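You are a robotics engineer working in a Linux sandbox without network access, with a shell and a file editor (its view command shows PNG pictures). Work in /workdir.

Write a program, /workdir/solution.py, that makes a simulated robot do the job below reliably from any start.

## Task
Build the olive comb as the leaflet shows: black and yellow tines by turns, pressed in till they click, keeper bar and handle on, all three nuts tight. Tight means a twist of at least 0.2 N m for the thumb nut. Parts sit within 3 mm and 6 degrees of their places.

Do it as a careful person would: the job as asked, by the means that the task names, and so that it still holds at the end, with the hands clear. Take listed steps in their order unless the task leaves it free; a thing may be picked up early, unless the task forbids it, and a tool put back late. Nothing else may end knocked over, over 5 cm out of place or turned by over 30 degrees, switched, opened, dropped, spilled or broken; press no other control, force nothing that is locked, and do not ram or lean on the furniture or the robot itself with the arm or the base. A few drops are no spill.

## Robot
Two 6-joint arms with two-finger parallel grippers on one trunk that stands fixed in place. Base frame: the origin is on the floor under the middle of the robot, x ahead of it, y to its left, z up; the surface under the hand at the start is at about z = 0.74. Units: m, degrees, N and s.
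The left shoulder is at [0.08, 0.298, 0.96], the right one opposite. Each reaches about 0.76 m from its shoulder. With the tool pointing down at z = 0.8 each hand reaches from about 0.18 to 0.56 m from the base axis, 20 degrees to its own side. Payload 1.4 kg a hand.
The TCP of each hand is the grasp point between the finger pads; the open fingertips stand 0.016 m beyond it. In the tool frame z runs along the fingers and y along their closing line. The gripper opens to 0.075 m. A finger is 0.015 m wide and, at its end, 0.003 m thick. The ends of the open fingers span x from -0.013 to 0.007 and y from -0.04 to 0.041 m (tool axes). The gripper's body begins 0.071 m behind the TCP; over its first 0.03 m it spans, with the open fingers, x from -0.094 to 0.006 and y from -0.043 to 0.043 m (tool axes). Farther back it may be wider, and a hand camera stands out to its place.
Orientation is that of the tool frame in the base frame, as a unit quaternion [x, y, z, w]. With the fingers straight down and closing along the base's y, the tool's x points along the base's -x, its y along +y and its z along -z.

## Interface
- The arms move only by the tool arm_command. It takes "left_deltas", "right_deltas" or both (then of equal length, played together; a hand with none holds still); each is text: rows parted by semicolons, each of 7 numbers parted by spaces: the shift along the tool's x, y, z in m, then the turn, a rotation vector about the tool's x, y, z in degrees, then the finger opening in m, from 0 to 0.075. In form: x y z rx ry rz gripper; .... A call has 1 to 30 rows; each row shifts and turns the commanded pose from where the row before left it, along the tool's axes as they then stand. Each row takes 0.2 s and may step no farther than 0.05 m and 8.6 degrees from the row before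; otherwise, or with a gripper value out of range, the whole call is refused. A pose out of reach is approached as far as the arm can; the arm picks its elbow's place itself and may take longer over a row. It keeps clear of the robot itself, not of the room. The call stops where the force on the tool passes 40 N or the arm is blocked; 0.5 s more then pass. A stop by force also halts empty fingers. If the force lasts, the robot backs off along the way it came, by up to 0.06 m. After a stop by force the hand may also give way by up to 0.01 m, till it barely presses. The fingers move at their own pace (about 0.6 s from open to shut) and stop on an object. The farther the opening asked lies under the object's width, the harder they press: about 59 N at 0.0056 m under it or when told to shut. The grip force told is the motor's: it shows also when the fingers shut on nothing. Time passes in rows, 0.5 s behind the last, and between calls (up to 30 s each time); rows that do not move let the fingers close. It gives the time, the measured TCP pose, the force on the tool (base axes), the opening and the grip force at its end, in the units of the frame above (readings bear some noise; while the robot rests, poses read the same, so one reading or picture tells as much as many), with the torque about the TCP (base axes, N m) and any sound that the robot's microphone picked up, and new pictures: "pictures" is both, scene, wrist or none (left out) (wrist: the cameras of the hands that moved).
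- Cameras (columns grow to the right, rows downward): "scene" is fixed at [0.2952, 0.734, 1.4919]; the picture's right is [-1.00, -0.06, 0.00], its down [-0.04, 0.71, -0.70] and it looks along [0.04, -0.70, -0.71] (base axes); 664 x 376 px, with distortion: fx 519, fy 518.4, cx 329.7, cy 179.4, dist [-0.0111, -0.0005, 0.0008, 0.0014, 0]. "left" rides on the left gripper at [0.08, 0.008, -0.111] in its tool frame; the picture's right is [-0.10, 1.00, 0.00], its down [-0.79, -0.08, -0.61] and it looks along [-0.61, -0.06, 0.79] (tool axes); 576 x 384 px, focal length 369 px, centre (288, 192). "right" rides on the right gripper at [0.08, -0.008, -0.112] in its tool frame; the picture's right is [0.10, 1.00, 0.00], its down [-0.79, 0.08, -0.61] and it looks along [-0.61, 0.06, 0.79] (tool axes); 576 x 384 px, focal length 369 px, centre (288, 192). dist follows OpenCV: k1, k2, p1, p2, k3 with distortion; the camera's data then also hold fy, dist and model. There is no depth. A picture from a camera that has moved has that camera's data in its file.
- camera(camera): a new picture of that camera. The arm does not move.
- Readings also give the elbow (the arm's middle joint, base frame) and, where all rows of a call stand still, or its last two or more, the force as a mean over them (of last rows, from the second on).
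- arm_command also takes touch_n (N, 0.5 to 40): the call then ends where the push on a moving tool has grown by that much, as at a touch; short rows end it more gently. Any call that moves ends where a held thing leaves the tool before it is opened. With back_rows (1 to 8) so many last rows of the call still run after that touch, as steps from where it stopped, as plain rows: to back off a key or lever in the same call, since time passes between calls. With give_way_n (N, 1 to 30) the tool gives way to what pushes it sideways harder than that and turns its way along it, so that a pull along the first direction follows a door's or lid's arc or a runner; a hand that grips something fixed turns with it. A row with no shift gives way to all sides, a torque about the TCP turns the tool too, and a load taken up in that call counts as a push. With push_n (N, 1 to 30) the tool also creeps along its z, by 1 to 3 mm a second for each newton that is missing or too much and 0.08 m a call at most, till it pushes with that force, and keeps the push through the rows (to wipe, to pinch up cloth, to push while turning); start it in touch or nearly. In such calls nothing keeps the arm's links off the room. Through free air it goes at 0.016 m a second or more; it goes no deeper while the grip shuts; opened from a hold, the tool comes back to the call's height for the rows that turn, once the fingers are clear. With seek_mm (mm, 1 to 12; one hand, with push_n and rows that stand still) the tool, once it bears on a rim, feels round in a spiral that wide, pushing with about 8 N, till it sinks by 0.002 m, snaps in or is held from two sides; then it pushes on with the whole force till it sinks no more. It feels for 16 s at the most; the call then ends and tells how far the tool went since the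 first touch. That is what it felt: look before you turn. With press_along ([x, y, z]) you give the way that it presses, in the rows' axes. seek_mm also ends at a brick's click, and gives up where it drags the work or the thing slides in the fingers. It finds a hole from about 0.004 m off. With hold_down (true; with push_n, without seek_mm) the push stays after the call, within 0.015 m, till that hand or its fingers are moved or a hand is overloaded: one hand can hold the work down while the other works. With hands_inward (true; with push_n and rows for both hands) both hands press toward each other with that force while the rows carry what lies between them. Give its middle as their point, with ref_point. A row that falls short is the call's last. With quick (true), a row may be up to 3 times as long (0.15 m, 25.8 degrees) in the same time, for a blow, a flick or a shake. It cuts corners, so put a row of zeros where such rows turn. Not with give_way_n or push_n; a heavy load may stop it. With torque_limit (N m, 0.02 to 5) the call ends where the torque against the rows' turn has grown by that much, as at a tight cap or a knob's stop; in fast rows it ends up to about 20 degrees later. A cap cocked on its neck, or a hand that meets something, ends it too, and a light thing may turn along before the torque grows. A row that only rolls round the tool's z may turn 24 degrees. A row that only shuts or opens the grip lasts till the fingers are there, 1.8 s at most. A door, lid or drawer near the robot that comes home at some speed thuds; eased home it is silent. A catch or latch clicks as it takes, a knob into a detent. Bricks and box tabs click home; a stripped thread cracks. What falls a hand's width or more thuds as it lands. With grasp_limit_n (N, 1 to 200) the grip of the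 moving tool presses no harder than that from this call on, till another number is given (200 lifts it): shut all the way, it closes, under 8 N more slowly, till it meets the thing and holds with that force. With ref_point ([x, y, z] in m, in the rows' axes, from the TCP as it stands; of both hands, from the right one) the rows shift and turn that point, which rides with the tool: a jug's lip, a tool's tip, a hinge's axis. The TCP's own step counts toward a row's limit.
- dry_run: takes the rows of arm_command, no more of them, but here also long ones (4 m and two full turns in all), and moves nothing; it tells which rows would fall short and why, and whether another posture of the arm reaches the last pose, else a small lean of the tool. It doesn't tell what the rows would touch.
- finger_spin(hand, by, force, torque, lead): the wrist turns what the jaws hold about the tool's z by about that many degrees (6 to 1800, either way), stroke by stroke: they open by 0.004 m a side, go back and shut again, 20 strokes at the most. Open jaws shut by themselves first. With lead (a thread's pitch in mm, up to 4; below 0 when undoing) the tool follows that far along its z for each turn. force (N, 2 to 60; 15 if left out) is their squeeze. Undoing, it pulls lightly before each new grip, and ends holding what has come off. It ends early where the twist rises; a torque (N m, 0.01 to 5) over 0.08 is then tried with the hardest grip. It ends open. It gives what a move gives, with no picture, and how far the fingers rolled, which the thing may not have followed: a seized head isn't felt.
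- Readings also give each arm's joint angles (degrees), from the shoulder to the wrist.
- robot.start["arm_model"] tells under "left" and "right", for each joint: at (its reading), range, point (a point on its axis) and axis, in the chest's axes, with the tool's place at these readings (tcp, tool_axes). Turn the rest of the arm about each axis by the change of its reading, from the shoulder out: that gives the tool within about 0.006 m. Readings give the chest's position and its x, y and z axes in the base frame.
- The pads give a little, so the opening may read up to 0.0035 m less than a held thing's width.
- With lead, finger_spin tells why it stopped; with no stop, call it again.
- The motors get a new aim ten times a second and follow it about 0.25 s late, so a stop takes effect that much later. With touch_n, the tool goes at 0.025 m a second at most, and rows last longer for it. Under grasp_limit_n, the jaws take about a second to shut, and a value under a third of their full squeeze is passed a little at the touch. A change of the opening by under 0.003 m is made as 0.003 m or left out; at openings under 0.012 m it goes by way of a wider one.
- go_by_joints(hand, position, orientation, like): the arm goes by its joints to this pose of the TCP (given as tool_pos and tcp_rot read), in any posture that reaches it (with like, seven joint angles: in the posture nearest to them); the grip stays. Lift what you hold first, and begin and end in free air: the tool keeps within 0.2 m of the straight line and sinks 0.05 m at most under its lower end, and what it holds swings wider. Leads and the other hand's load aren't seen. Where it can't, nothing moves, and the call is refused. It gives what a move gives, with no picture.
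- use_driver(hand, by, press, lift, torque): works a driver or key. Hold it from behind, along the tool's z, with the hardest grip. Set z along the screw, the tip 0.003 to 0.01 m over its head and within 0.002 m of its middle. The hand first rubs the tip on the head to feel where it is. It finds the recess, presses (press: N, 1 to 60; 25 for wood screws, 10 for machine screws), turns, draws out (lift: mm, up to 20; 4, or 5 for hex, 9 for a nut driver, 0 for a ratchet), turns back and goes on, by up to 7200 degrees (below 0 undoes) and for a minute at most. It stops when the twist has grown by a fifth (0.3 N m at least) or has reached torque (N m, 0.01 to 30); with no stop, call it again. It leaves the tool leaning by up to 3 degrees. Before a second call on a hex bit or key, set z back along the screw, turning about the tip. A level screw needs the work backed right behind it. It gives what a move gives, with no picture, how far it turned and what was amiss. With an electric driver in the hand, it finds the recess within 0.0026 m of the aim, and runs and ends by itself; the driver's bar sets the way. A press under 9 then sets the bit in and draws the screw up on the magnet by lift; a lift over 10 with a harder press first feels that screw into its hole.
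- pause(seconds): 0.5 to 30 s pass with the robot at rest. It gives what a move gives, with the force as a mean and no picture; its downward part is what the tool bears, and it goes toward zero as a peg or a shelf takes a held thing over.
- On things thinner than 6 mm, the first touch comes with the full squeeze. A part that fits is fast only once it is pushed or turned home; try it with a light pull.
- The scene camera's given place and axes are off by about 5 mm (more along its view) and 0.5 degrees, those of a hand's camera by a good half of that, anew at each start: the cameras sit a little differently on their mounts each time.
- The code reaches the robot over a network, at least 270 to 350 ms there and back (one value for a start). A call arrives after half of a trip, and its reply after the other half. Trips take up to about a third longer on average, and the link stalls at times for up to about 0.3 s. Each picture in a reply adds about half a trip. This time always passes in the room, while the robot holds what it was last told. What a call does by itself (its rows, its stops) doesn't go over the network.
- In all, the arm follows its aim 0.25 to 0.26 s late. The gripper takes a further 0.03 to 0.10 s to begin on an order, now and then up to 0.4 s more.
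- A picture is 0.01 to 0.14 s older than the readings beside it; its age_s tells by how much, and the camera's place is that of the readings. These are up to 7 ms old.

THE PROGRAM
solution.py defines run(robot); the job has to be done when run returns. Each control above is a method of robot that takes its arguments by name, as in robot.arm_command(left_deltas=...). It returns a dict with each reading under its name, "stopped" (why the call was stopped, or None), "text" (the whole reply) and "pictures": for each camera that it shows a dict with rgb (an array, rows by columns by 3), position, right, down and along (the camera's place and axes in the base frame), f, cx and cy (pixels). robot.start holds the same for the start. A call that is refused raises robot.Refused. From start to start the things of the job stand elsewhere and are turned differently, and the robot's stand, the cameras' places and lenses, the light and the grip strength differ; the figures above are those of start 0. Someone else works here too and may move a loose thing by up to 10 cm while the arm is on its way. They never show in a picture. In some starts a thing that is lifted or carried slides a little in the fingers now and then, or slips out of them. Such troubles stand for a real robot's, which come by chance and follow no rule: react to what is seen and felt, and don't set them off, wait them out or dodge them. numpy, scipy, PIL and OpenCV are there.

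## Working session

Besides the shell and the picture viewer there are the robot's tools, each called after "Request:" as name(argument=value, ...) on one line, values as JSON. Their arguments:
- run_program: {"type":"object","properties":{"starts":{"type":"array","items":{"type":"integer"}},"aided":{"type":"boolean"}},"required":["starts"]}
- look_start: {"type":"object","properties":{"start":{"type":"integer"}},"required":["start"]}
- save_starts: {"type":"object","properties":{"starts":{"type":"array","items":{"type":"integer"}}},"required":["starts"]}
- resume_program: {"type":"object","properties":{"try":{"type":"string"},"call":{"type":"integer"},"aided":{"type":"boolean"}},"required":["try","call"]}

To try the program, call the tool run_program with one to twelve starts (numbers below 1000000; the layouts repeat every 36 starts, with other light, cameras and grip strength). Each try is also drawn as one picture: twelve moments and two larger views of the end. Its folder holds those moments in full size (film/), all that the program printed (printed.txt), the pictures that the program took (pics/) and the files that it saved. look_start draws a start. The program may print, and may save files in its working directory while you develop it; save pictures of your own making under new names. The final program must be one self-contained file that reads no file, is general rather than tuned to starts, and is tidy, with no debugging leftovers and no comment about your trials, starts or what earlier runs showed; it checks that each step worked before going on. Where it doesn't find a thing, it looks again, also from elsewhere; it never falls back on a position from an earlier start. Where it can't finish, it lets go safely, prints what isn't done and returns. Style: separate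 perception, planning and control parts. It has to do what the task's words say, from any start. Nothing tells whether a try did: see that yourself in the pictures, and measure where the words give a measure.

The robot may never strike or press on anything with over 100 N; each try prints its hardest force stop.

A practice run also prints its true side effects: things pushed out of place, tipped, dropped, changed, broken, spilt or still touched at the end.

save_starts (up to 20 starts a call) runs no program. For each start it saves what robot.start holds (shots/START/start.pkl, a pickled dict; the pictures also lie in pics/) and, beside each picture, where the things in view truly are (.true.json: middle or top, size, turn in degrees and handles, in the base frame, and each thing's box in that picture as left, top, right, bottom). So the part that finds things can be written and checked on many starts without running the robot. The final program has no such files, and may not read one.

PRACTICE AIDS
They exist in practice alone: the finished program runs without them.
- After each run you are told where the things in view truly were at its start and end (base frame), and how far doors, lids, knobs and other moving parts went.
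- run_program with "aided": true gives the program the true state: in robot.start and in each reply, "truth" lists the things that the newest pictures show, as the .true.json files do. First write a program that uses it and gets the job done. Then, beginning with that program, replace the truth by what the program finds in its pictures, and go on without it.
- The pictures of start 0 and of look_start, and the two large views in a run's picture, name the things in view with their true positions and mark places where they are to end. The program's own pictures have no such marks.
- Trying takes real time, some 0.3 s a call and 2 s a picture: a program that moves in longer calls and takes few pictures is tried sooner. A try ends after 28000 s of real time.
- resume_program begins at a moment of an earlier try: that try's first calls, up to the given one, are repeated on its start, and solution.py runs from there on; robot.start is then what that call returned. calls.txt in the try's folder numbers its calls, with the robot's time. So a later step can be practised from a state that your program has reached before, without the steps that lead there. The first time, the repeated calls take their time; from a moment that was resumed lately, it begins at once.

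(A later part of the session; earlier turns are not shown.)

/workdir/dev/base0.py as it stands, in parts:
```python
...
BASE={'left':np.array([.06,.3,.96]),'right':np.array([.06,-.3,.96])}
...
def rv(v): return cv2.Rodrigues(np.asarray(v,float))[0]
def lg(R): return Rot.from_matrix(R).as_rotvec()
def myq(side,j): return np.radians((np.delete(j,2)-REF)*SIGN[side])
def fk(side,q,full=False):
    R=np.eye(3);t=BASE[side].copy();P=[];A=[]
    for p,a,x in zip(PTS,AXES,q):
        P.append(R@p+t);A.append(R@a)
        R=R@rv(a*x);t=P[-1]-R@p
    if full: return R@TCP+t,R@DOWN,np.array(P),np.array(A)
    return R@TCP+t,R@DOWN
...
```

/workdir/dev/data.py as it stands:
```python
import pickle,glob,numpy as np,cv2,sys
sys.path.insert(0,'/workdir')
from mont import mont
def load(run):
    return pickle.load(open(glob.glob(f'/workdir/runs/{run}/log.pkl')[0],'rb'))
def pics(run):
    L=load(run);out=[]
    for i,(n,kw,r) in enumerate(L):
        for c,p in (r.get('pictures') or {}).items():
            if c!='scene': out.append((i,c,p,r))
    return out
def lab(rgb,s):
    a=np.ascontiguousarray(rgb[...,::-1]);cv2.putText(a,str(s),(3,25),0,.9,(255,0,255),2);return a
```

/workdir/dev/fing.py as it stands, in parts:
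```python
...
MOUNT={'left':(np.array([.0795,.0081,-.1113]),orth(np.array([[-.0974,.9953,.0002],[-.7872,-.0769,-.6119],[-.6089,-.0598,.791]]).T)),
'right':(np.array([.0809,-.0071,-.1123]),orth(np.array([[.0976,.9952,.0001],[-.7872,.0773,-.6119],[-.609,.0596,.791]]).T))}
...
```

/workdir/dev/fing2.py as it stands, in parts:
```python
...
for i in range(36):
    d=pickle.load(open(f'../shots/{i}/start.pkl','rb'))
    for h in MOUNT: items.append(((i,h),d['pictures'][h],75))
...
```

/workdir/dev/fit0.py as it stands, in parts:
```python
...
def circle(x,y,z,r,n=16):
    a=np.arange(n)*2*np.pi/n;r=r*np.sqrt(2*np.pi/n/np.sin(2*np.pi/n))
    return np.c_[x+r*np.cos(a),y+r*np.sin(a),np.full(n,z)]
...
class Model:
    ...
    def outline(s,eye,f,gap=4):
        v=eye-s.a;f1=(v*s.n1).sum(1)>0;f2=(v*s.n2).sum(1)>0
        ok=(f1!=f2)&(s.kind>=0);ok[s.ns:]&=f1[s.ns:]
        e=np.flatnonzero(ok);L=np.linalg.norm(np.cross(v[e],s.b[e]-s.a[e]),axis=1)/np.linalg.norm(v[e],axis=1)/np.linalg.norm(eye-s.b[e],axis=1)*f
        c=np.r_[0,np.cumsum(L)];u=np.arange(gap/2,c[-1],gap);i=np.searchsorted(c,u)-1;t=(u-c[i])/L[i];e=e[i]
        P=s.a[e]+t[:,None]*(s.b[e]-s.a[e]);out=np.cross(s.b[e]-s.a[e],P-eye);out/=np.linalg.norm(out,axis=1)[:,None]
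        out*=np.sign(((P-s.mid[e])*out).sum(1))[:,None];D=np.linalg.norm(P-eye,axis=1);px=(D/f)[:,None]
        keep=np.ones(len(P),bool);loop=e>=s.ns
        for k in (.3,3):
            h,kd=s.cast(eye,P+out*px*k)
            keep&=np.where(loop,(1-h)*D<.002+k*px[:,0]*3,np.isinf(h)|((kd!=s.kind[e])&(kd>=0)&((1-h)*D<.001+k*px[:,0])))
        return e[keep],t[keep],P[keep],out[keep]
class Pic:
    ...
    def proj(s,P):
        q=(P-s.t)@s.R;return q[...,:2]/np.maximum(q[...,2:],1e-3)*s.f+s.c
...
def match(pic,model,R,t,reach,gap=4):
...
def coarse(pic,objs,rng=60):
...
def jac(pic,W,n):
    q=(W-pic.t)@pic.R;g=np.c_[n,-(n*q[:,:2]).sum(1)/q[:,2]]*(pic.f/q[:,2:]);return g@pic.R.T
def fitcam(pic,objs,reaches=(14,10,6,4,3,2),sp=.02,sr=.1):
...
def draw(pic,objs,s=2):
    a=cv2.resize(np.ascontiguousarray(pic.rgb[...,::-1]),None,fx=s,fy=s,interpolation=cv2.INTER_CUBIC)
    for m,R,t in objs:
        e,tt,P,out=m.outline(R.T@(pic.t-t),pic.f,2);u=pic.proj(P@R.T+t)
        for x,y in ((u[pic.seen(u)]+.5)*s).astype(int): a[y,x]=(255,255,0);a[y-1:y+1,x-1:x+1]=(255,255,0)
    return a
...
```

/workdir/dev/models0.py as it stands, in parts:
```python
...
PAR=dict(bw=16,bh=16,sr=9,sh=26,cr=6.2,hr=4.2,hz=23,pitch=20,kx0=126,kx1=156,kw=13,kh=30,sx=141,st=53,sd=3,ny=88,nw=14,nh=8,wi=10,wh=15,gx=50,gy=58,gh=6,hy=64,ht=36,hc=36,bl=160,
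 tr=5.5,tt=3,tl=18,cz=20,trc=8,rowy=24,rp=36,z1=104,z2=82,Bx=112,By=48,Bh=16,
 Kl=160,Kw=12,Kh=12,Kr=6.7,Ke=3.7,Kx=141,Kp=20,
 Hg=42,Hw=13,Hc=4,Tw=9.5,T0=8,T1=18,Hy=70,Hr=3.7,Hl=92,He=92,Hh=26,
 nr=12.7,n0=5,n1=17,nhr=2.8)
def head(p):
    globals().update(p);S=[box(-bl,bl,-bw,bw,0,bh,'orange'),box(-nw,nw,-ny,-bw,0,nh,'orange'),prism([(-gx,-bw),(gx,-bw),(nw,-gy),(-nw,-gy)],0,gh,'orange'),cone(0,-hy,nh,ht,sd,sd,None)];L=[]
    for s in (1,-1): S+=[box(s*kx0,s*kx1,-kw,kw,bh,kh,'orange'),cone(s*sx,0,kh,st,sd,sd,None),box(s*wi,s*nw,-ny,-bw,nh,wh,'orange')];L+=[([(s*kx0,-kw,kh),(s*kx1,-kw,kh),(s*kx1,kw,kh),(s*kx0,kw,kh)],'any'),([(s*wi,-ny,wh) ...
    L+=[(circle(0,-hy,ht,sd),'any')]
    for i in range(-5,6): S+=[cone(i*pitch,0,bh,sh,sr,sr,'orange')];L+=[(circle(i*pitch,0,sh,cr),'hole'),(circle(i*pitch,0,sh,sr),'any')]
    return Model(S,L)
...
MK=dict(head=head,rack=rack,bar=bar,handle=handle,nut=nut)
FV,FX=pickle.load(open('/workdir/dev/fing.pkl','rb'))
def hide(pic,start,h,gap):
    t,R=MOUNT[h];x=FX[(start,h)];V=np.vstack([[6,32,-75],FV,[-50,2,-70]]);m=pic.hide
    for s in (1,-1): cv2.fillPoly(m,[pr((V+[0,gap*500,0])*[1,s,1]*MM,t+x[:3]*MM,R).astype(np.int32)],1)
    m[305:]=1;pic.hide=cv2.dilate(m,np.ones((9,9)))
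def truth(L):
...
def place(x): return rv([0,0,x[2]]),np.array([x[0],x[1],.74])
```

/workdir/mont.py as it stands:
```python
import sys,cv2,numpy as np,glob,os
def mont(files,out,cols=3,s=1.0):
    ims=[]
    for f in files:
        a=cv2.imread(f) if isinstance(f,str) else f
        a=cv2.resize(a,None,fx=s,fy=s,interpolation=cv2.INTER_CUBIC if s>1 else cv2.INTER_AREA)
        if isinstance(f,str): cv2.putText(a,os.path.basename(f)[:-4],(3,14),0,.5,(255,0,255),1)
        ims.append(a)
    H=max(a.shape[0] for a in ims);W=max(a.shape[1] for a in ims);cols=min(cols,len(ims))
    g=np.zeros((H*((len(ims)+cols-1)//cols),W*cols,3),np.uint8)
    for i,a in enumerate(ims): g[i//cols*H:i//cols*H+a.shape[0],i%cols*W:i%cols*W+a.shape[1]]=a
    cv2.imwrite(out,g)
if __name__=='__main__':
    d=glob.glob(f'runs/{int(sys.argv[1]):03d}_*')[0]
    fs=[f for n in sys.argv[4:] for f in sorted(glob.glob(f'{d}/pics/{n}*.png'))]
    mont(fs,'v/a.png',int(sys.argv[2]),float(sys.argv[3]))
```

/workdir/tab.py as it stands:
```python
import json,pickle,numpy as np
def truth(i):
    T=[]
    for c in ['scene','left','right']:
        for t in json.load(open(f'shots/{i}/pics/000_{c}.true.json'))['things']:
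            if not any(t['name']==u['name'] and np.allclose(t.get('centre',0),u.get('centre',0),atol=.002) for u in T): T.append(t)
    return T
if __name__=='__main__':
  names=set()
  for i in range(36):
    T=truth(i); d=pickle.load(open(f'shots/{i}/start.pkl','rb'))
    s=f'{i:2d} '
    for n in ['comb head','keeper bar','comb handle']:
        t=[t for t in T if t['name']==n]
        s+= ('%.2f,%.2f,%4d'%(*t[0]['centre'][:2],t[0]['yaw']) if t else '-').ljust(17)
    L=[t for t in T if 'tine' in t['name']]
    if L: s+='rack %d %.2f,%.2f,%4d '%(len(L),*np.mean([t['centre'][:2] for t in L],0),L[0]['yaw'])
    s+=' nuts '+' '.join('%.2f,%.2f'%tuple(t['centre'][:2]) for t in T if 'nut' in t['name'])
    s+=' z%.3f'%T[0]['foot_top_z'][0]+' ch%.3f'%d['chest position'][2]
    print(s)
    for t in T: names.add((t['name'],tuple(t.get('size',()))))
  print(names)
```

View /workdir/v/a.png

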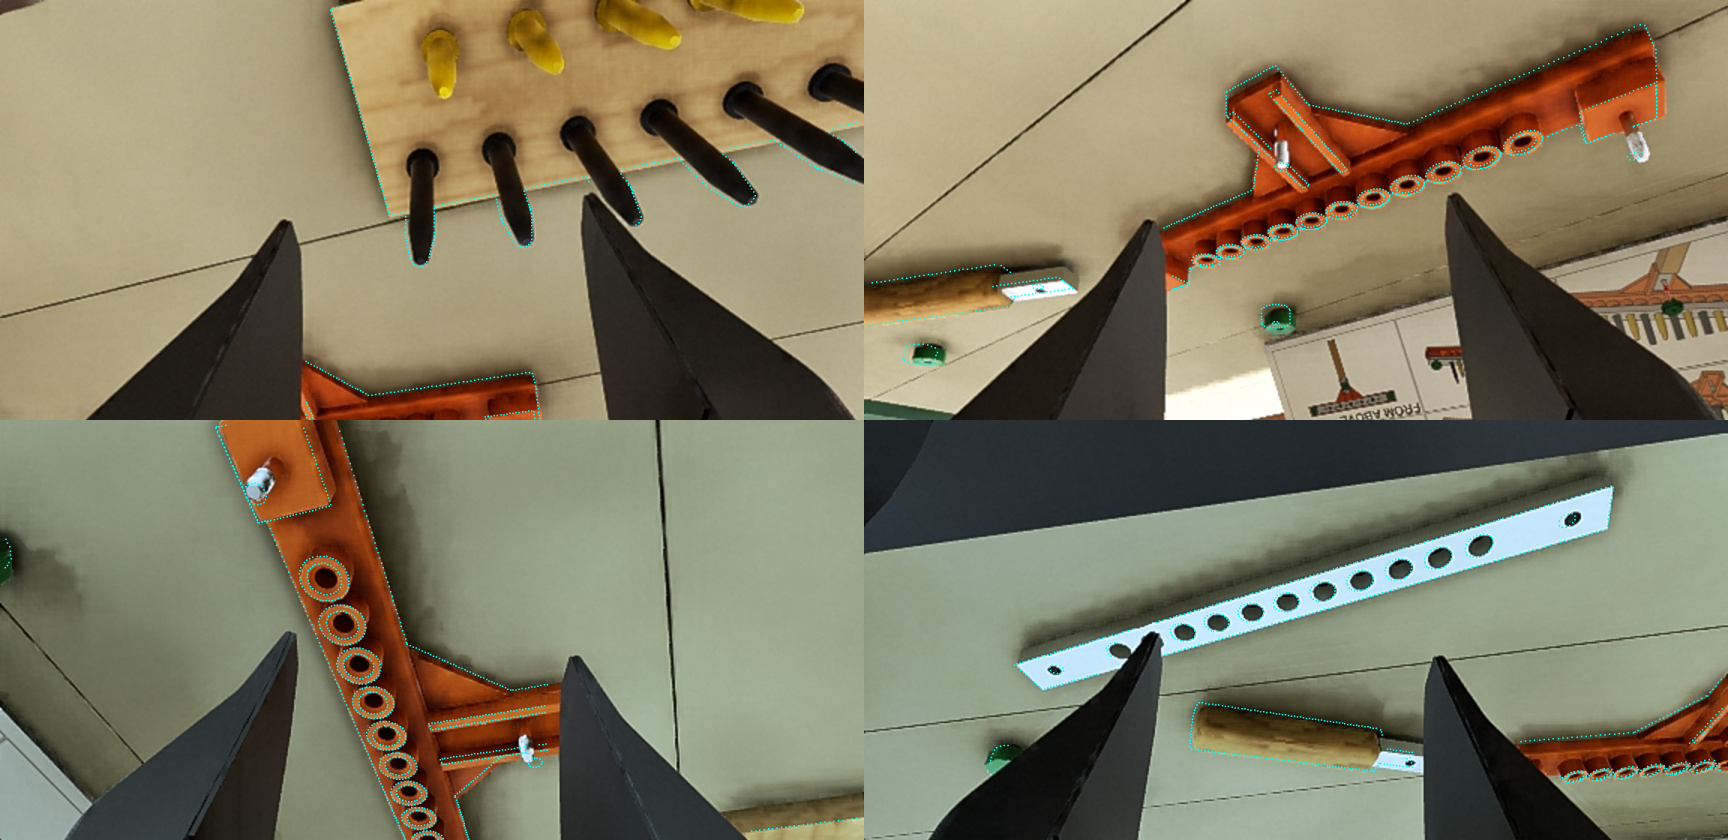

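```bash
cd /workdir/dev; sed -i 's/&(kd>=0)&/\&/' fit0.py; cat > ba1.py <<'E'
from models0 import *
import os
import scipy.sparse as sp
par=dict(PAR);par.update(hy=61,ht=33,kx0=128,kx1=158,sx=143,Kx=143,T1=19,T0=7)
fixed=['bl','Kl','Kh','Kw','Hl','n1','st','z1','z2','rp','Bh','hr','hz','hc','nh','T0','Hh','sd']
names=[k for k in par if k not in fixed]
runs=['004_start0','005_start0','005_start2','005_start11','005_start25']
O={run:truth(load(run)) for run in runs};O0={run:[x.copy() for k,x in O[run]] for run in runs}
views=[];M={k:f(par) for k,f in MK.items()}
for run in runs:
    objs=[(M[k],*place(x)) for k,x in O[run]]
    for i,c,p,r in pics(run):
        if i>127 or (run[:3]=='004' and 0<i<13): continue
        pic=Pic(p);hide(pic,int(run[9:]),c,r[c+'_finger_gap']);coarse(pic,objs);q=fitcam(pic,objs)
        if q and q[0]>60 and q[0]>.38*q[1]: views.append(dict(run=run,i=i,c=c,p=p,gap=r[c+'_finger_gap'],t=pic.t,R=pic.R,t0=pic.t0,R0=pic.R0,j=r[c+'_joint angles']))
oi={};n=len(names)
for run in runs:
    for k in range(len(O[run])): oi[run,k]=n;n+=3
N=n+6*len(views);print(len(views))
for reach in (6,5,4,3,3,2,2):
    dM={}
    for j,nm in enumerate(names):
        for k,f in MK.items():
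            m1=f({**par,nm:par[nm]+.01});m0=f(par)
            if abs(m1.a-m0.a).max()>0: dM.setdefault(k,[]).append((j,(m1.a-m0.a)*100,(m1.b-m0.b)*100))
    M={k:f(par) for k,f in MK.items()};H=np.zeros((N,N));B=np.zeros(N);tot=[]
    for vi,v in enumerate(views):
        pic=Pic(v['p']);hide(pic,int(v['run'][9:]),v['c'],v['gap']);pic.t,pic.R=v['t'],v['R'];ci=n+6*vi+np.arange(6);al=0;inl=0
        fitcam(pic,[(M[k],*place(x)) for k,x in O[v['run']]],(reach+2,reach));v['t'],v['R']=pic.t,pic.R
        for k,(kind,x) in enumerate(O[v['run']]):
            m=M[kind];R,t=place(x);q=match(pic,m,R,t,reach)
            if not q or not len(q['e']): continue
            e,tt=q['e'],q['t'][:,None];W=(m.a[e]*(1-tt)+m.b[e]*tt)@R.T+t;r=((pic.proj(W)-q['u'])*q['n']).sum(1);g=jac(pic,W,q['n'])
            J=np.c_[-g,-np.cross(W-pic.t,g),g[:,:2],np.cross(W-t,g)[:,2],np.array([((g@R)*(a[e]*(1-tt)+b[e]*tt)).sum(1) for j,a,b in dM[kind]]).T]
            idx=np.r_[ci,oi[v['run'],k]+np.arange(3),[j for j,a,b in dM[kind]]];w=1/(1+(r/(reach/3))**2)**2
            H[np.ix_(idx,idx)]+=J.T@(J*w[:,None]);B[idx]+=J.T@(w*r);al+=q['all'];inl+=(abs(r)<1).sum()
        v['q']=(inl,al);tot.append(inl/al);v['H']=H[np.ix_(ci,ci)].copy()
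        L=np.array([1/.01**2]*3+[1/.06**2]*3);H[ci,ci]+=L;B[ci]+=L*np.r_[pic.t-pic.t0,lg(pic.R@pic.R0.T)]
    for (run,k),j in oi.items():
        L=1/np.array([.0004,.0004,.005])**2;ix=j+np.arange(3);H[ix,ix]+=L;B[ix]+=L*(O[run][k][1]-O0[run][k])
    ix=np.arange(len(names));H[ix,ix]+=.5
    dx=-np.linalg.solve(H,B)*(1.3 if reach>2 else 1)
    for j,nm in enumerate(names): par[nm]+=dx[j]
    for (run,k),j in oi.items(): O[run][k][1]=O[run][k][1]+dx[j:j+3]
    for vi,v in enumerate(views): d=dx[n+6*vi:n+6*vi+6];v['t']=v['t']+d[:3];v['R']=rv(d[3:])@v['R']
    print(reach,np.percentile(tot,[5,25,50,75]))
print({k:round(float(x),1) for k,x in par.items()})
print(np.std([O[run][k][1]-O0[run][k] for run,k in oi],0))
for v in views: v.pop('p')
pickle.dump((par,O,views),open('ba1.pkl','wb'))
E
export OMP_NUM_THREADS=1; time python3 ba1.py
```

```text
148
6 [0.3975 0.47   0.5426 0.6116]
5 [0.5873 0.6602 0.7607 0.8684]
4 [0.6286 0.7019 0.7913 0.8883]
3 [0.6983 0.7675 0.8376 0.9003]
3 [0.7065 0.7807 0.848  0.8979]
2 [0.7108 0.7888 0.8454 0.9026]
2 [0.7109 0.7883 0.8407 0.9001]
{'bw': 16.9, 'bh': 10.8, 'sr': 9.1, 'sh': 22.9, 'cr': 4.1, 'hr': 4.2, 'hz': 23.0, 'pitch': 20.1, 'kx0': 127.6, 'kx1': 158.9, 'kw': 12.4, 'kh': 27.1, 'sx': 144.1, 'st': 53.0, 'sd': 3.0, 'ny': 85.7, 'nw': 15.9, 'nh': 8.0, 'wi': 10.9, 'wh': 15.2, 'gx': 50.7, 'gy': 60.0, 'gh': 5.1, 'hy': 61.7, 'ht': 30.8, 'hc': 36.0, 'bl': 160.0, 'tr': 4.7, 'tt': 2.3, 'tl': 21.9, 'cz': 20.4, 'trc': 7.6, 'rowy': 24.0, 'rp': 36.0, 'z1': 104.0, 'z2': 82.0, 'Bx': 112.2, 'By': 48.2, 'Bh': 16.0, 'Kl': 160.0, 'Kw': 12.0, 'Kh': 12.0, 'Kr': 6.0, 'Ke': 3.7, 'Kx': 143.1, 'Kp': 20.0, 'Hg': 37.3, 'Hw': 12.4, 'Hc': 4.0, 'Tw': 10.0, 'T0': 7.0, 'T1': 19.1, 'Hy': 68.0, 'Hr': 3.5, 'Hl': 92.0, 'He': 90.3, 'Hh': 26.0, 'nr': 13.1, 'n0': 4.8, 'n1':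 17.0, 'nhr': 3.1}
[0.0004 0.0004 0.0028]
real	2m59.892s
user	2m58.278s
sys	0m1.262s
```

```bash
cd /workdir/dev; export OMP_NUM_THREADS=1
python3 - <<'E'
s=open('models0.py').read()
s=s.replace("L+=[(circle(i*pitch,0,sh,cr),'hole'),(circle(i*pitch,0,sh,sr),'any')]","L+=[(circle(i*pitch,0,hz,hr),'hole'),(circle(i*pitch,0,sh,sr),'any')]")
open('models0.py','w').write(s)
s=open('fit0.py').read()
s=s.replace("(1-h)*D<.002+k*px[:,0]*3","(1-h)*D<.005+k*px[:,0]*2")
open('fit0.py','w').write(s)
s=open('ba1.py').read()
s=s.replace("par=dict(PAR);par.update(hy=61,ht=33,kx0=128,kx1=158,sx=143,Kx=143,T1=19,T0=7)","par=pickle.load(open('ba1.pkl','rb'))[0];par.update(hz=22,sh=24,bh=12,kh=28,sx=143,hy=62,ht=32)").replace("'hr','hz',","'cr',").replace("(6,5,4,3,3,2,2)","(4,3,3,2,2,2)").replace("'st',","'pitch',").replace("'bl',","")
open('ba1.py','w').write(s)
E
python3 ba1.py | tail -3
cat > show1.py <<'E'
from models0 import *
par,O,views=pickle.load(open('ba1.pkl','rb'));M={k:f(par) for k,f in MK.items()};ims=[]
for run,i,(y,x) in [(0,38,(20,150)),(25,76,(0,100)),(25,53,(0,30)),(0,103,(0,200))]:
    run='005_start%d'%run;v=[v for v in views if v['run']==run and v['i']==i][0];p=[p for k,c,p,r in pics(run) if k==i][0]
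    pic=Pic(p);pic.t,pic.R=v['t'],v['R'];ims.append(draw(pic,[(M[k],*place(x)) for k,x in O[run]],3)[y*3:y*3+660,x*3:x*3+1020])
mont(ims,'../v/a.png',2,.85)
E
python3 show1.py
```

```text
2 [0.6991 0.809  0.8717 0.9098]
{'bw': 17.0, 'bh': 10.5, 'sr': 9.1, 'sh': 23.2, 'cr': 4.1, 'hr': 4.1, 'hz': 21.6, 'pitch': 20.1, 'kx0': 127.5, 'kx1': 158.7, 'kw': 12.4, 'kh': 27.0, 'sx': 143.2, 'st': 52.2, 'sd': 3.0, 'ny': 85.8, 'nw': 15.9, 'nh': 8.0, 'wi': 10.9, 'wh': 15.3, 'gx': 50.7, 'gy': 60.1, 'gh': 5.2, 'hy': 61.9, 'ht': 30.8, 'hc': 36.0, 'bl': 159.3, 'tr': 4.7, 'tt': 2.3, 'tl': 22.2, 'cz': 20.3, 'trc': 7.6, 'rowy': 24.0, 'rp': 36.0, 'z1': 104.0, 'z2': 82.0, 'Bx': 112.2, 'By': 48.2, 'Bh': 16.0, 'Kl': 160.0, 'Kw': 12.0, 'Kh': 12.0, 'Kr': 6.0, 'Ke': 3.7, 'Kx': 143.0, 'Kp': 20.0, 'Hg': 36.6, 'Hw': 12.5, 'Hc': 4.1, 'Tw': 10.0, 'T0': 7.0, 'T1': 19.1, 'Hy': 68.1, 'Hr': 3.5, 'Hl': 92.0, 'He': 90.1, 'Hh': 26.0, 'nr': 13.1, 'n0': 4.6, 'n1': 17.0, 'nhr': 3.1}
[0.0004 0.0003 0.0028]
```

View /workdir/v/a.png

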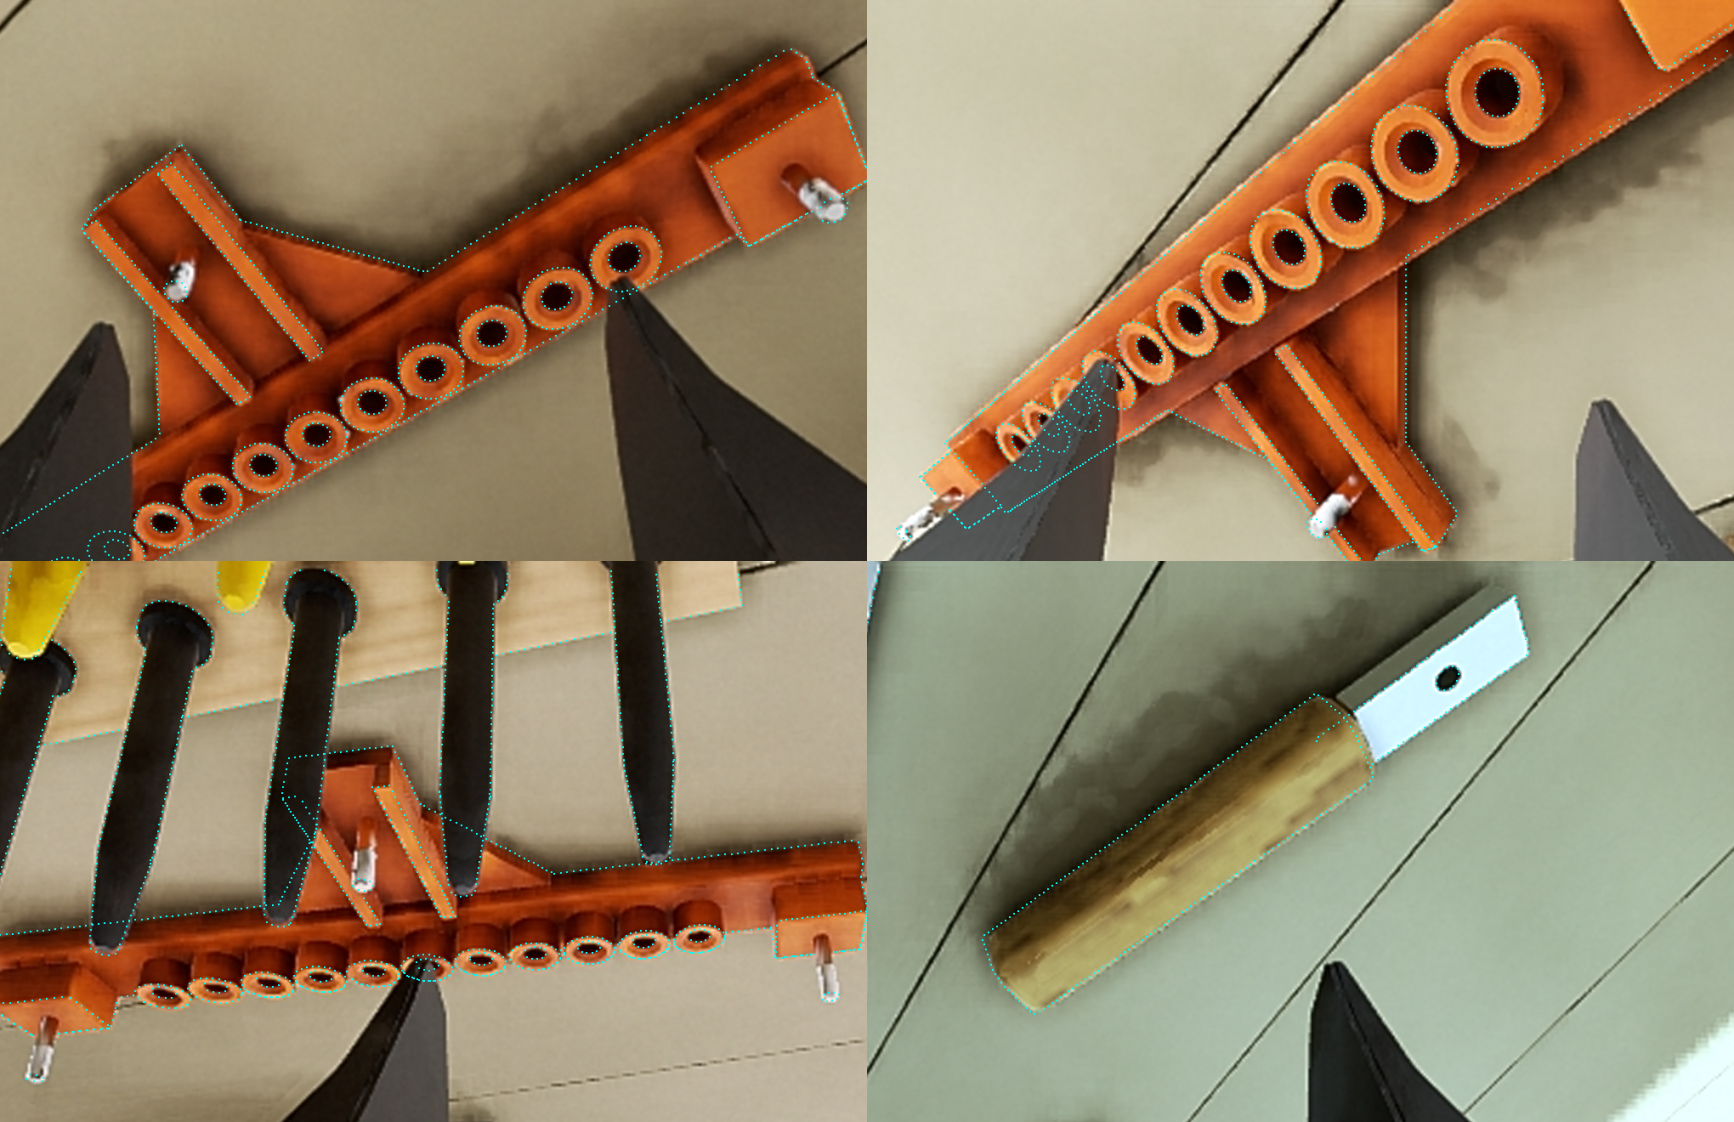

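```bash
cd /workdir/dev; export OMP_NUM_THREADS=1
python3 - <<'E'
s=open('models0.py').read()
s=s.replace("bw,0,bh,'orange'","bw,.8,bh,'orange'").replace("-bw,0,nh,'orange'","-bw,.8,nh,'orange'").replace("],0,gh,","],.8,gh,").replace(".036*",".035*")
open('models0.py','w').write(s)
s=open('ba1.py').read()
s=s.replace("par.update(hz=22,sh=24,bh=12,kh=28,sx=143,hy=62,ht=32)","par.update(hz=22.3,sh=24,bh=11.3,kh=27.8,sx=143,hy=62,ht=31.6,pitch=20,st=53,wh=16,gh=6)").replace("(4,3,3,2,2,2)","(3,3,2,2,2)")
open('ba1.py','w').write(s)
E
python3 ba1.py | tail -3
cat > err.py <<'E'
from models0 import *
from scipy.optimize import least_squares
par,O,views=pickle.load(open('ba1.pkl','rb'))
for st in ['0','2','11','25']:
  for h in MOUNT:
    V=[v for v in views if v['run'][9:]==st and v['c']==h and v['q'][0]>.72*v['q'][1] and v['q'][0]>180]
    if len(V)<5: continue
    x=FX[int(st),h];mt,mR=MOUNT[h][0]+x[:3]*MM,rv(np.radians(x[3:]))@MOUNT[h][1];E=[];D=[]
    for v in V:
        q=myq(h,v['j']);Rt=v['R']@mR.T;pt=v['t']-Rt@mt;R0=v['R0']@MOUNT[h][1].T;p0=v['t0']-R0@MOUNT[h][0]
        p,R,P,A=fk(h,q,True);J=np.c_[np.cross(A,p-P),A].T;e=np.r_[pt-p0,lg(Rt@R0.T)];E.append(np.r_[e[:3]*1e3,np.degrees(e[3:])]);D.append(np.degrees(np.linalg.solve(J,e)))
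        if st=='0' and h=='left': print(v['i'],np.degrees(q).round(),E[-1].round(1),D[-1].round(1))
    print(st,h,len(V),'tcp err',np.mean(E,0).round(1),np.std(E,0).round(1),'joint',np.mean(D,0).round(1),np.std(D,0).round(2))
E
python3 err.py
```

```text
2 [0.6611 0.8067 0.8694 0.9059]
{'bw': 17.1, 'bh': 11.0, 'sr': 9.1, 'sh': 23.8, 'cr': 4.1, 'hr': 4.1, 'hz': 22.2, 'pitch': 20.0, 'kx0': 127.3, 'kx1': 158.4, 'kw': 12.4, 'kh': 27.5, 'sx': 143.1, 'st': 52.7, 'sd': 3.0, 'ny': 85.7, 'nw': 15.9, 'nh': 8.0, 'wi': 10.9, 'wh': 15.8, 'gx': 50.6, 'gy': 60.1, 'gh': 5.5, 'hy': 61.9, 'ht': 31.2, 'hc': 36.0, 'bl': 159.1, 'tr': 4.7, 'tt': 2.3, 'tl': 22.3, 'cz': 20.3, 'trc': 7.6, 'rowy': 24.0, 'rp': 36.0, 'z1': 104.0, 'z2': 82.0, 'Bx': 112.1, 'By': 48.2, 'Bh': 16.0, 'Kl': 160.0, 'Kw': 12.0, 'Kh': 12.0, 'Kr': 6.0, 'Ke': 3.7, 'Kx': 143.1, 'Kp': 20.0, 'Hg': 36.5, 'Hw': 12.4, 'Hc': 4.0, 'Tw': 10.0, 'T0': 7.0, 'T1': 19.2, 'Hy': 68.1, 'Hr': 3.6, 'Hl': 92.0, 'He': 90.2, 'Hh': 26.0, 'nr': 13.1, 'n0': 4.7, 'n1': 17.0, 'nhr': 3.1}
[0.0003 0.0003 0.003 ]
0 [ -6.   0.  11. -12.  -0.   6.] [ 0.7  2.  -0.   0.2  3.4 -1.4] [ 0.3  3.2 -2.6  2.8 -0.2 -1.7]
13 [-30.  57. -34. -32.   5.  25.] [ 2.4 13.  -3.8  2.5  3.  -1.4] [ 1.2  3.9 -6.5  6.2  0.2 -2.7]
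14 [-16.  55. -30. -26.   0.  12.] [ 0.9  5.7 -2.1  0.9  3.8 -1.8] [ 0.6  5.  -8.2  7.1 -0.2 -2.3]
15 [ -5.  26.  -4. -22.   0.   5.] [ 1.5  0.5 -0.7  0.   3.6 -1.8] [-0.   3.8 -4.9  4.6 -0.3 -1.8]
16 [ -5.  15.  24. -38.   0.   5.] [-0.3  2.8  0.9  0.1  3.8 -1.3] [ 0.4  3.3 -3.8  4.3 -0.2 -1.8]
17 [ -6.   9.  31. -40.   0.   6.] [ 0.8  2.1  0.2  0.1  3.5 -1.4] [ 0.4  3.4 -3.3  3.5 -0.2 -1.8]
18 [ -6.   9.  31. -40.   0.   6.] [ 0.5  2.5  0.3  0.1  3.5 -1.3] [ 0.4  3.3 -3.2  3.4 -0.2 -1.8]
19 [ -6.   9.  31. -40.   0.   6.] [ 0.5  2.4  0.3  0.1  3.4 -1.4] [ 0.4  3.3 -3.2  3.4 -0.2 -1.8]
0 [ -6.   0.  11. -12.  -0.   6.] [ 0.5  2.3 -0.1  0.2  3.3 -1.4] [ 0.4  3.1 -2.5  2.8 -0.2 -1.8]
5 [-20.   6.  26. -32.  -0. -49.] [ 2.4  5.6 -1.   1.1  3.3 -1.4] [ 1.1  3.2 -2.9  3.2 -0.  -2.5]
8 [ -6. -13.  47. -48.   1. -55.] [ 0.6  0.5 -5.5  0.6  3.5 -1.7] [ 0.1  3.8 -2.   1.8 -0.2 -1.8]
11 [ -6.   6.  30. -36.   0. -53.] [ 1.1  1.9 -1.1  0.2  3.5 -1.5] [ 0.4  3.2 -3.   3.2 -0.2 -1.8]
14 [  1.   6.  29. -36.   0. -49.] [ 1.1 -1.5 -0.8 -0.5  3.4 -1.7] [-0.3  3.2 -3.   3.2 -0.4 -1.5]
17 [ 10.   5.  26. -30.   0. -57.] [ 1.5 -4.4 -1.7 -1.1  3.2 -1.6] [-0.8  3.1 -2.7  3.  -0.5 -0.9]
20 [-24.  11.  23. -34.  -0.  16.] [ 2.6  7.9 -0.3  1.5  3.1 -1.4] [ 1.3  3.1 -3.1  3.4  0.1 -2.7]
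23 [ 11. -17.  43. -41.   0.  25.] [-1.5 -3.7 -4.7 -0.7  3.5 -1.7] [-0.9  3.5 -1.6  1.7 -0.2 -0.8]
26 [-22. -26.  62. -66.  -2.  73.] [  1.8   6.8 -11.5   2.3   2.8  -1.3] [ 1.9  4.5 -1.3  0.4 -0.7 -3.3]
32 [-38.  14.  25. -69.  -0. -20.] [ 5.9 12.  -9.   3.6  2.5 -1.4] [ 1.7  3.  -3.   4.2 -0.4 -3.3]
35 [-33.   7.  32. -70.  -0. -16.] [ 3.9  9.5 -8.6  3.3  2.7 -1.7] [ 1.4  3.1 -2.9  3.8 -0.5 -3.3]
38 [-28.  47. -29. -18.   0.  -3.] [ 2.8  8.3 -1.1  2.   3.2 -1.7] [ 0.8  4.2 -6.6  6.1  0.2 -2.6]
41 [-34.  28.   0. -43.   0.   4.] [ 3.6 11.5 -4.8  2.9  3.  -1.5] [ 1.3  3.2 -4.1  4.9  0.  -2.9]
44 [-34.   6.  33. -69.   0.   4.] [ 3.8 10.4 -8.7  3.2  2.7 -1.6] [ 1.6  3.1 -2.8  3.7 -0.6 -3.4]
47 [-41.  14.  23. -67.   0.  17.] [ 6.1 13.4 -9.7  3.7  2.3 -1.4] [ 1.9  2.9 -2.8  4.1 -0.6 -3.5]
50 [-29.  45. -29. -17.   0.  32.] [ 1.7  8.5 -1.5  2.   2.9 -1.7] [ 0.8  3.9 -5.9  5.6  0.3 -2.4]
53 [-27.   2.  38. -70.   1.  32.] [  1.4   8.6 -10.    2.8   2.6  -1.5] [ 1.2  3.  -2.1  2.7 -0.2 -3. ]
56 [-35.  12.  28. -70.   1.  73.] [  4.1  11.2 -11.8   3.4   2.6  -1.3] [ 1.6  3.  -2.9  4.  -0.3 -3.2]
0 left 26 tcp err [ 1.9  5.4 -3.7  1.3  3.2 -1.5] [1.8 5.  4.1 1.5 0.4 0.2] joint [ 0.7  3.4 -3.5  3.7 -0.2 -2.3] [0.75 0.5  1.6  1.43 0.25 0.77]
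0 right 21 tcp err [-1.4  2.4  0.2  0.  -1.9  3.5] [1.5 4.6 1.7 0.6 0.4 0.1] joint [ 1.  -1.9  2.  -1.9 -0.2  2.6] [1.14 0.41 1.13 1.07 0.36 1.1 ]
2 left 15 tcp err [ 0.3  4.4 -5.1  2.4  1.4 -2.7] [1.2 1.7 1.2 0.5 0.2 0.2] joint [ 0.2  2.4 -3.5  3.5  0.8 -3.3] [0.2  0.36 0.85 0.5  0.12 0.15]
2 right 13 tcp err [-0.2 -1.7 -3.2  1.5  1.6  1.9] [1.7 3.2 1.5 0.8 0.8 0.4] joint [-1.2  1.4 -1.4  1.7  2.5  2.8] [0.4  0.48 1.15 0.82 0.43 0.47]
11 left 15 tcp err [ 0.5  0.1  0.5 -0.3  0.2  0.2] [0.8 0.8 0.3 0.2 0.3 0.1] joint [ 0.1  0.3 -0.5  0.4 -0.3  0. ] [0.1  0.19 0.29 0.35 0.19 0.09]
11 right 20 tcp err [ 1.3 -5.4 -2.8 -0.4  4.4  3.5] [1.9 6.1 4.1 2.  0.6 0.2] joint [-1.4  4.  -4.4  4.9  1.7  4.8] [1.02 0.5  1.91 1.89 0.46 1.  ]
25 left 16 tcp err [-0.   7.1 -3.6  0.8  3.3  1. ] [1.1 3.2 3.9 0.9 0.3 0.2] joint [ 1.6  3.  -2.3  2.8 -0.4 -0.4] [0.53 0.68 0.98 1.47 0.52 0.45]
25 right 12 tcp err [ 1.7 -6.3 -5.5 -2.2  0.5 -0.7] [1.3 1.7 3.5 0.5 0.7 0.2] joint [-0.2  1.4 -1.3  1.8 -1.4 -0.1] [0.21 0.6  1.05 1.14 0.3  0.29]
```

```bash
cd /workdir/dev; export OMP_NUM_THREADS=1
cat > err2.py <<'E'
from models0 import *
par,O,views=pickle.load(open('ba1.pkl','rb'))
def sk(v): return np.array([[0,-v[2],v[1]],[v[2],0,-v[0]],[-v[1],v[0],0]])
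def basis(h,q,c,use):
    p,R,P,A=fk(h,q,True);J=np.c_[np.cross(A,c-P),A].T;B=[];S=[]
    def rigid(o,Rf): return np.block([[Rf,-sk(c-o)@Rf],[np.zeros((3,3)),Rf]])
    if 'b' in use: B.append(rigid(BASE[h],np.eye(3)));S+=[.05]*3+[.1]*3
    if 'j' in use: B.append(J);S+=[.1]*6
    if 't' in use: B.append(rigid(p,R));S+=[.002]*3+[.01]*3
    if 'T' in use: B.append(rigid(p,R));S+=[.02]*3+[.1]*3
    if 'k' in use: B.append(J*q);S+=[.05]*6
    if '1' in use: B.append(rigid(BASE[h],rv([0,0,q[0]])));S+=[.02]*3+[.1]*3
    if 'g' in use:
        ms=[(1.2,(P[1]+P[2])/2,1),(1.,(P[2]+P[3])/2,2),(1.2,P[5],3)]
        tau=np.array([sum(m*np.cross(x-P[j],[0,0,-9.8])@A[j] for m,x,k in ms if k>=j) for j in (1,2,3)]);B.append(J[:,1:4]*tau);S+=[.01]*3
    return np.hstack(B),np.array(S)
G={}
for st in ['0','2','11','25']:
  for h in MOUNT:
    V=[v for v in views if v['run'][9:]==st and v['c']==h and v['q'][0]>.72*v['q'][1] and v['q'][0]>250]
    x=FX[int(st),h];mt,mR=MOUNT[h][0]+x[:3]*MM,rv(np.radians(x[3:]))@MOUNT[h][1];D=[]
    for v in V:
        R0=v['R0']@MOUNT[h][1].T;p0=v['t0']-R0@MOUNT[h][0];c=p0+R0@mt
        D.append((myq(h,v['j']),c,np.r_[v['t']-c,lg(v['R']@(R0@mR).T)]))
    G[st,h]=D
w=np.array([1e3]*3+[300]*3)
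for use in ['bt','bT','bjt','bjtg','bjT','bjtk','b1t','bjT1gk']:
    out=[]
    for (st,h),D in G.items():
        B=np.vstack([basis(h,q,c,use)[0]*w[:,None] for q,c,e in D]);S=basis(h,D[0][0],D[0][1],use)[1];y=np.concatenate([e*w for q,c,e in D])
        x=np.linalg.solve(B.T@B+np.diag(.25/S**2),B.T@y);r=(y-B@x).reshape(-1,6);out.append(np.sqrt((r**2).mean()))
        if use=='bjt': print(st,h,len(D),(x[:3]*1e3).round(1),np.degrees(x[3:6]).round(1),np.degrees(x[6:12]).round(1),(x[12:15]*1e3).round(1),np.degrees(x[15:18]).round(1),r.std(0).round(2))
    print(use,np.round(out,2))
E
python3 err2.py
```

```text
bt [3.27 2.3  1.12 2.87 0.6  4.29 2.92 1.99]
bT [3.27 2.3  1.11 2.87 0.6  4.29 2.92 1.99]
0 left 25 [15.7 -0.9 -2.7] [ 0.2 -1.2  0.1] [ 0.1  0.9  0.4  3.4 -0.5 -1.7] [-0.7  0.3 -0. ] [ 0. -0. -0.] [0.6  0.6  0.71 0.47 0.94 0.78]
0 right 20 [-8.1  2.5  0. ] [-0.1 -0.6 -0.1] [-0.1  0.6  0.2 -1.9  0.2  3.6] [-0.8  0.7 -1.5] [-0.1 -0.2 -0.1] [1.1  4.06 0.67 0.77 0.68 0.54]
2 left 15 [ 8.8 -2.9 -3.1] [-0.2 -1.4  0. ] [ 0.   1.8 -0.   2.1  0.4 -3. ] [-0.4  0.  -3.6] [0. 0. 0.] [0.55 0.86 0.43 0.37 0.22 0.51]
2 right 13 [ 7.7 -3.1  1.2] [-0.3 -1.4 -0.3] [-0.3  0.8  0.9  1.1  2.8  2.1] [-0.6 -0.4  2.6] [-0.   0.1  0. ] [0.47 0.69 0.42 0.53 0.81 0.54]
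11 left 15 [ 2.6 -1.5 -4.1] [ 0.1 -0.3  0.2] [ 0.2 -0.2 -0.2  1.  -0.3 -0.2] [-0.1  0.  -0.3] [ 0.   0.2 -0. ] [0.43 0.56 0.49 0.53 0.48 0.53]
11 right 18 [18.8 -2.3 -8.7] [-0.4 -0.9 -0. ] [-0.   0.3 -0.5  5.4  2.1  3.4] [-1.2  0.2 -0.8] [-0.1 -0.  -0. ] [1.53 0.92 0.74 1.   1.58 0.83]
25 left 16 [15.8  4.  -3.8] [-0.  -0.8 -0.1] [-0.1  0.5  0.4  3.4 -0.2  1.3] [-0.3 -0.1 -1.6] [ 0.1 -0.1 -0. ] [0.3  0.53 0.3  0.31 0.61 0.6 ]
25 right 10 [ 5.   1.  -0.7] [-0.7 -0.9  0. ] [ 0.   0.4  0.6  1.2 -0.7 -0.6] [-1.   0.4 -0.2] [-0.3 -0.1 -0. ] [1.2  0.68 0.8  1.06 2.69 0.8 ]
bjt [0.7  1.8  0.53 0.59 0.51 1.15 0.46 1.39]
bjtg [0.61 1.73 0.52 0.54 0.42 1.04 0.38 1.19]
bjT [0.7  1.8  0.52 0.59 0.51 1.15 0.46 1.39]
bjtk [0.6  1.75 0.51 0.55 0.4  1.08 0.39 1.25]
b1t [2.25 2.11 0.79 1.77 0.45 3.3  2.36 1.86]
bjT1gk [0.56 1.62 0.49 0.45 0.38 0.97 0.36 0.96]
```

```bash
cd /workdir/dev; cat > top.py <<'E'
from data import *
from tab import truth
ims=[];s=.004
for i in range(36):
    p=pickle.load(open(f'../shots/{i}/start.pkl','rb'))['pictures']['scene']
    X,Y=np.meshgrid(np.arange(1.0,.1,-s),np.arange(.6,-.7,-s),indexing='ij');q=(np.dstack([X,Y,X*0+.745])-p['position'])@np.array([p['right'],p['down'],p['along']]).T
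    a=cv2.remap(p['rgb'][...,::-1],(q[...,0]/q[...,2]*p['f']+p['cx']).astype(np.float32),(q[...,1]/q[...,2]*p['f']+p['cy']).astype(np.float32),cv2.INTER_LINEAR)
    uv=lambda x,y:(int((.6-y)/s),int((1-x)/s))
    for y in (.3,-.3): cv2.circle(a,uv(.06,y),int(.47/s),(255,0,0),1)
    import os;os.chdir('..');T=truth(i);os.chdir('dev')
    for t in T:
        c=np.array(t['centre'][:2]);an=np.radians(t['yaw']);e=np.array([[np.cos(an),np.sin(an)],[-np.sin(an),np.cos(an)]])*np.array(t['size'][:2])[:,None]/2
        cv2.polylines(a,[np.array([uv(*(c+u*e[0]+v*e[1])) for u,v in [(1,1),(1,-1),(-1,-1),(-1,1)]])],True,(0,0,0),1)
    cv2.putText(a,str(i),(3,20),0,.7,(255,0,255),2);ims.append(a)
mont(ims,'../v/a.png',6,1)
E
python3 top.py
```

```text
(no output)
```

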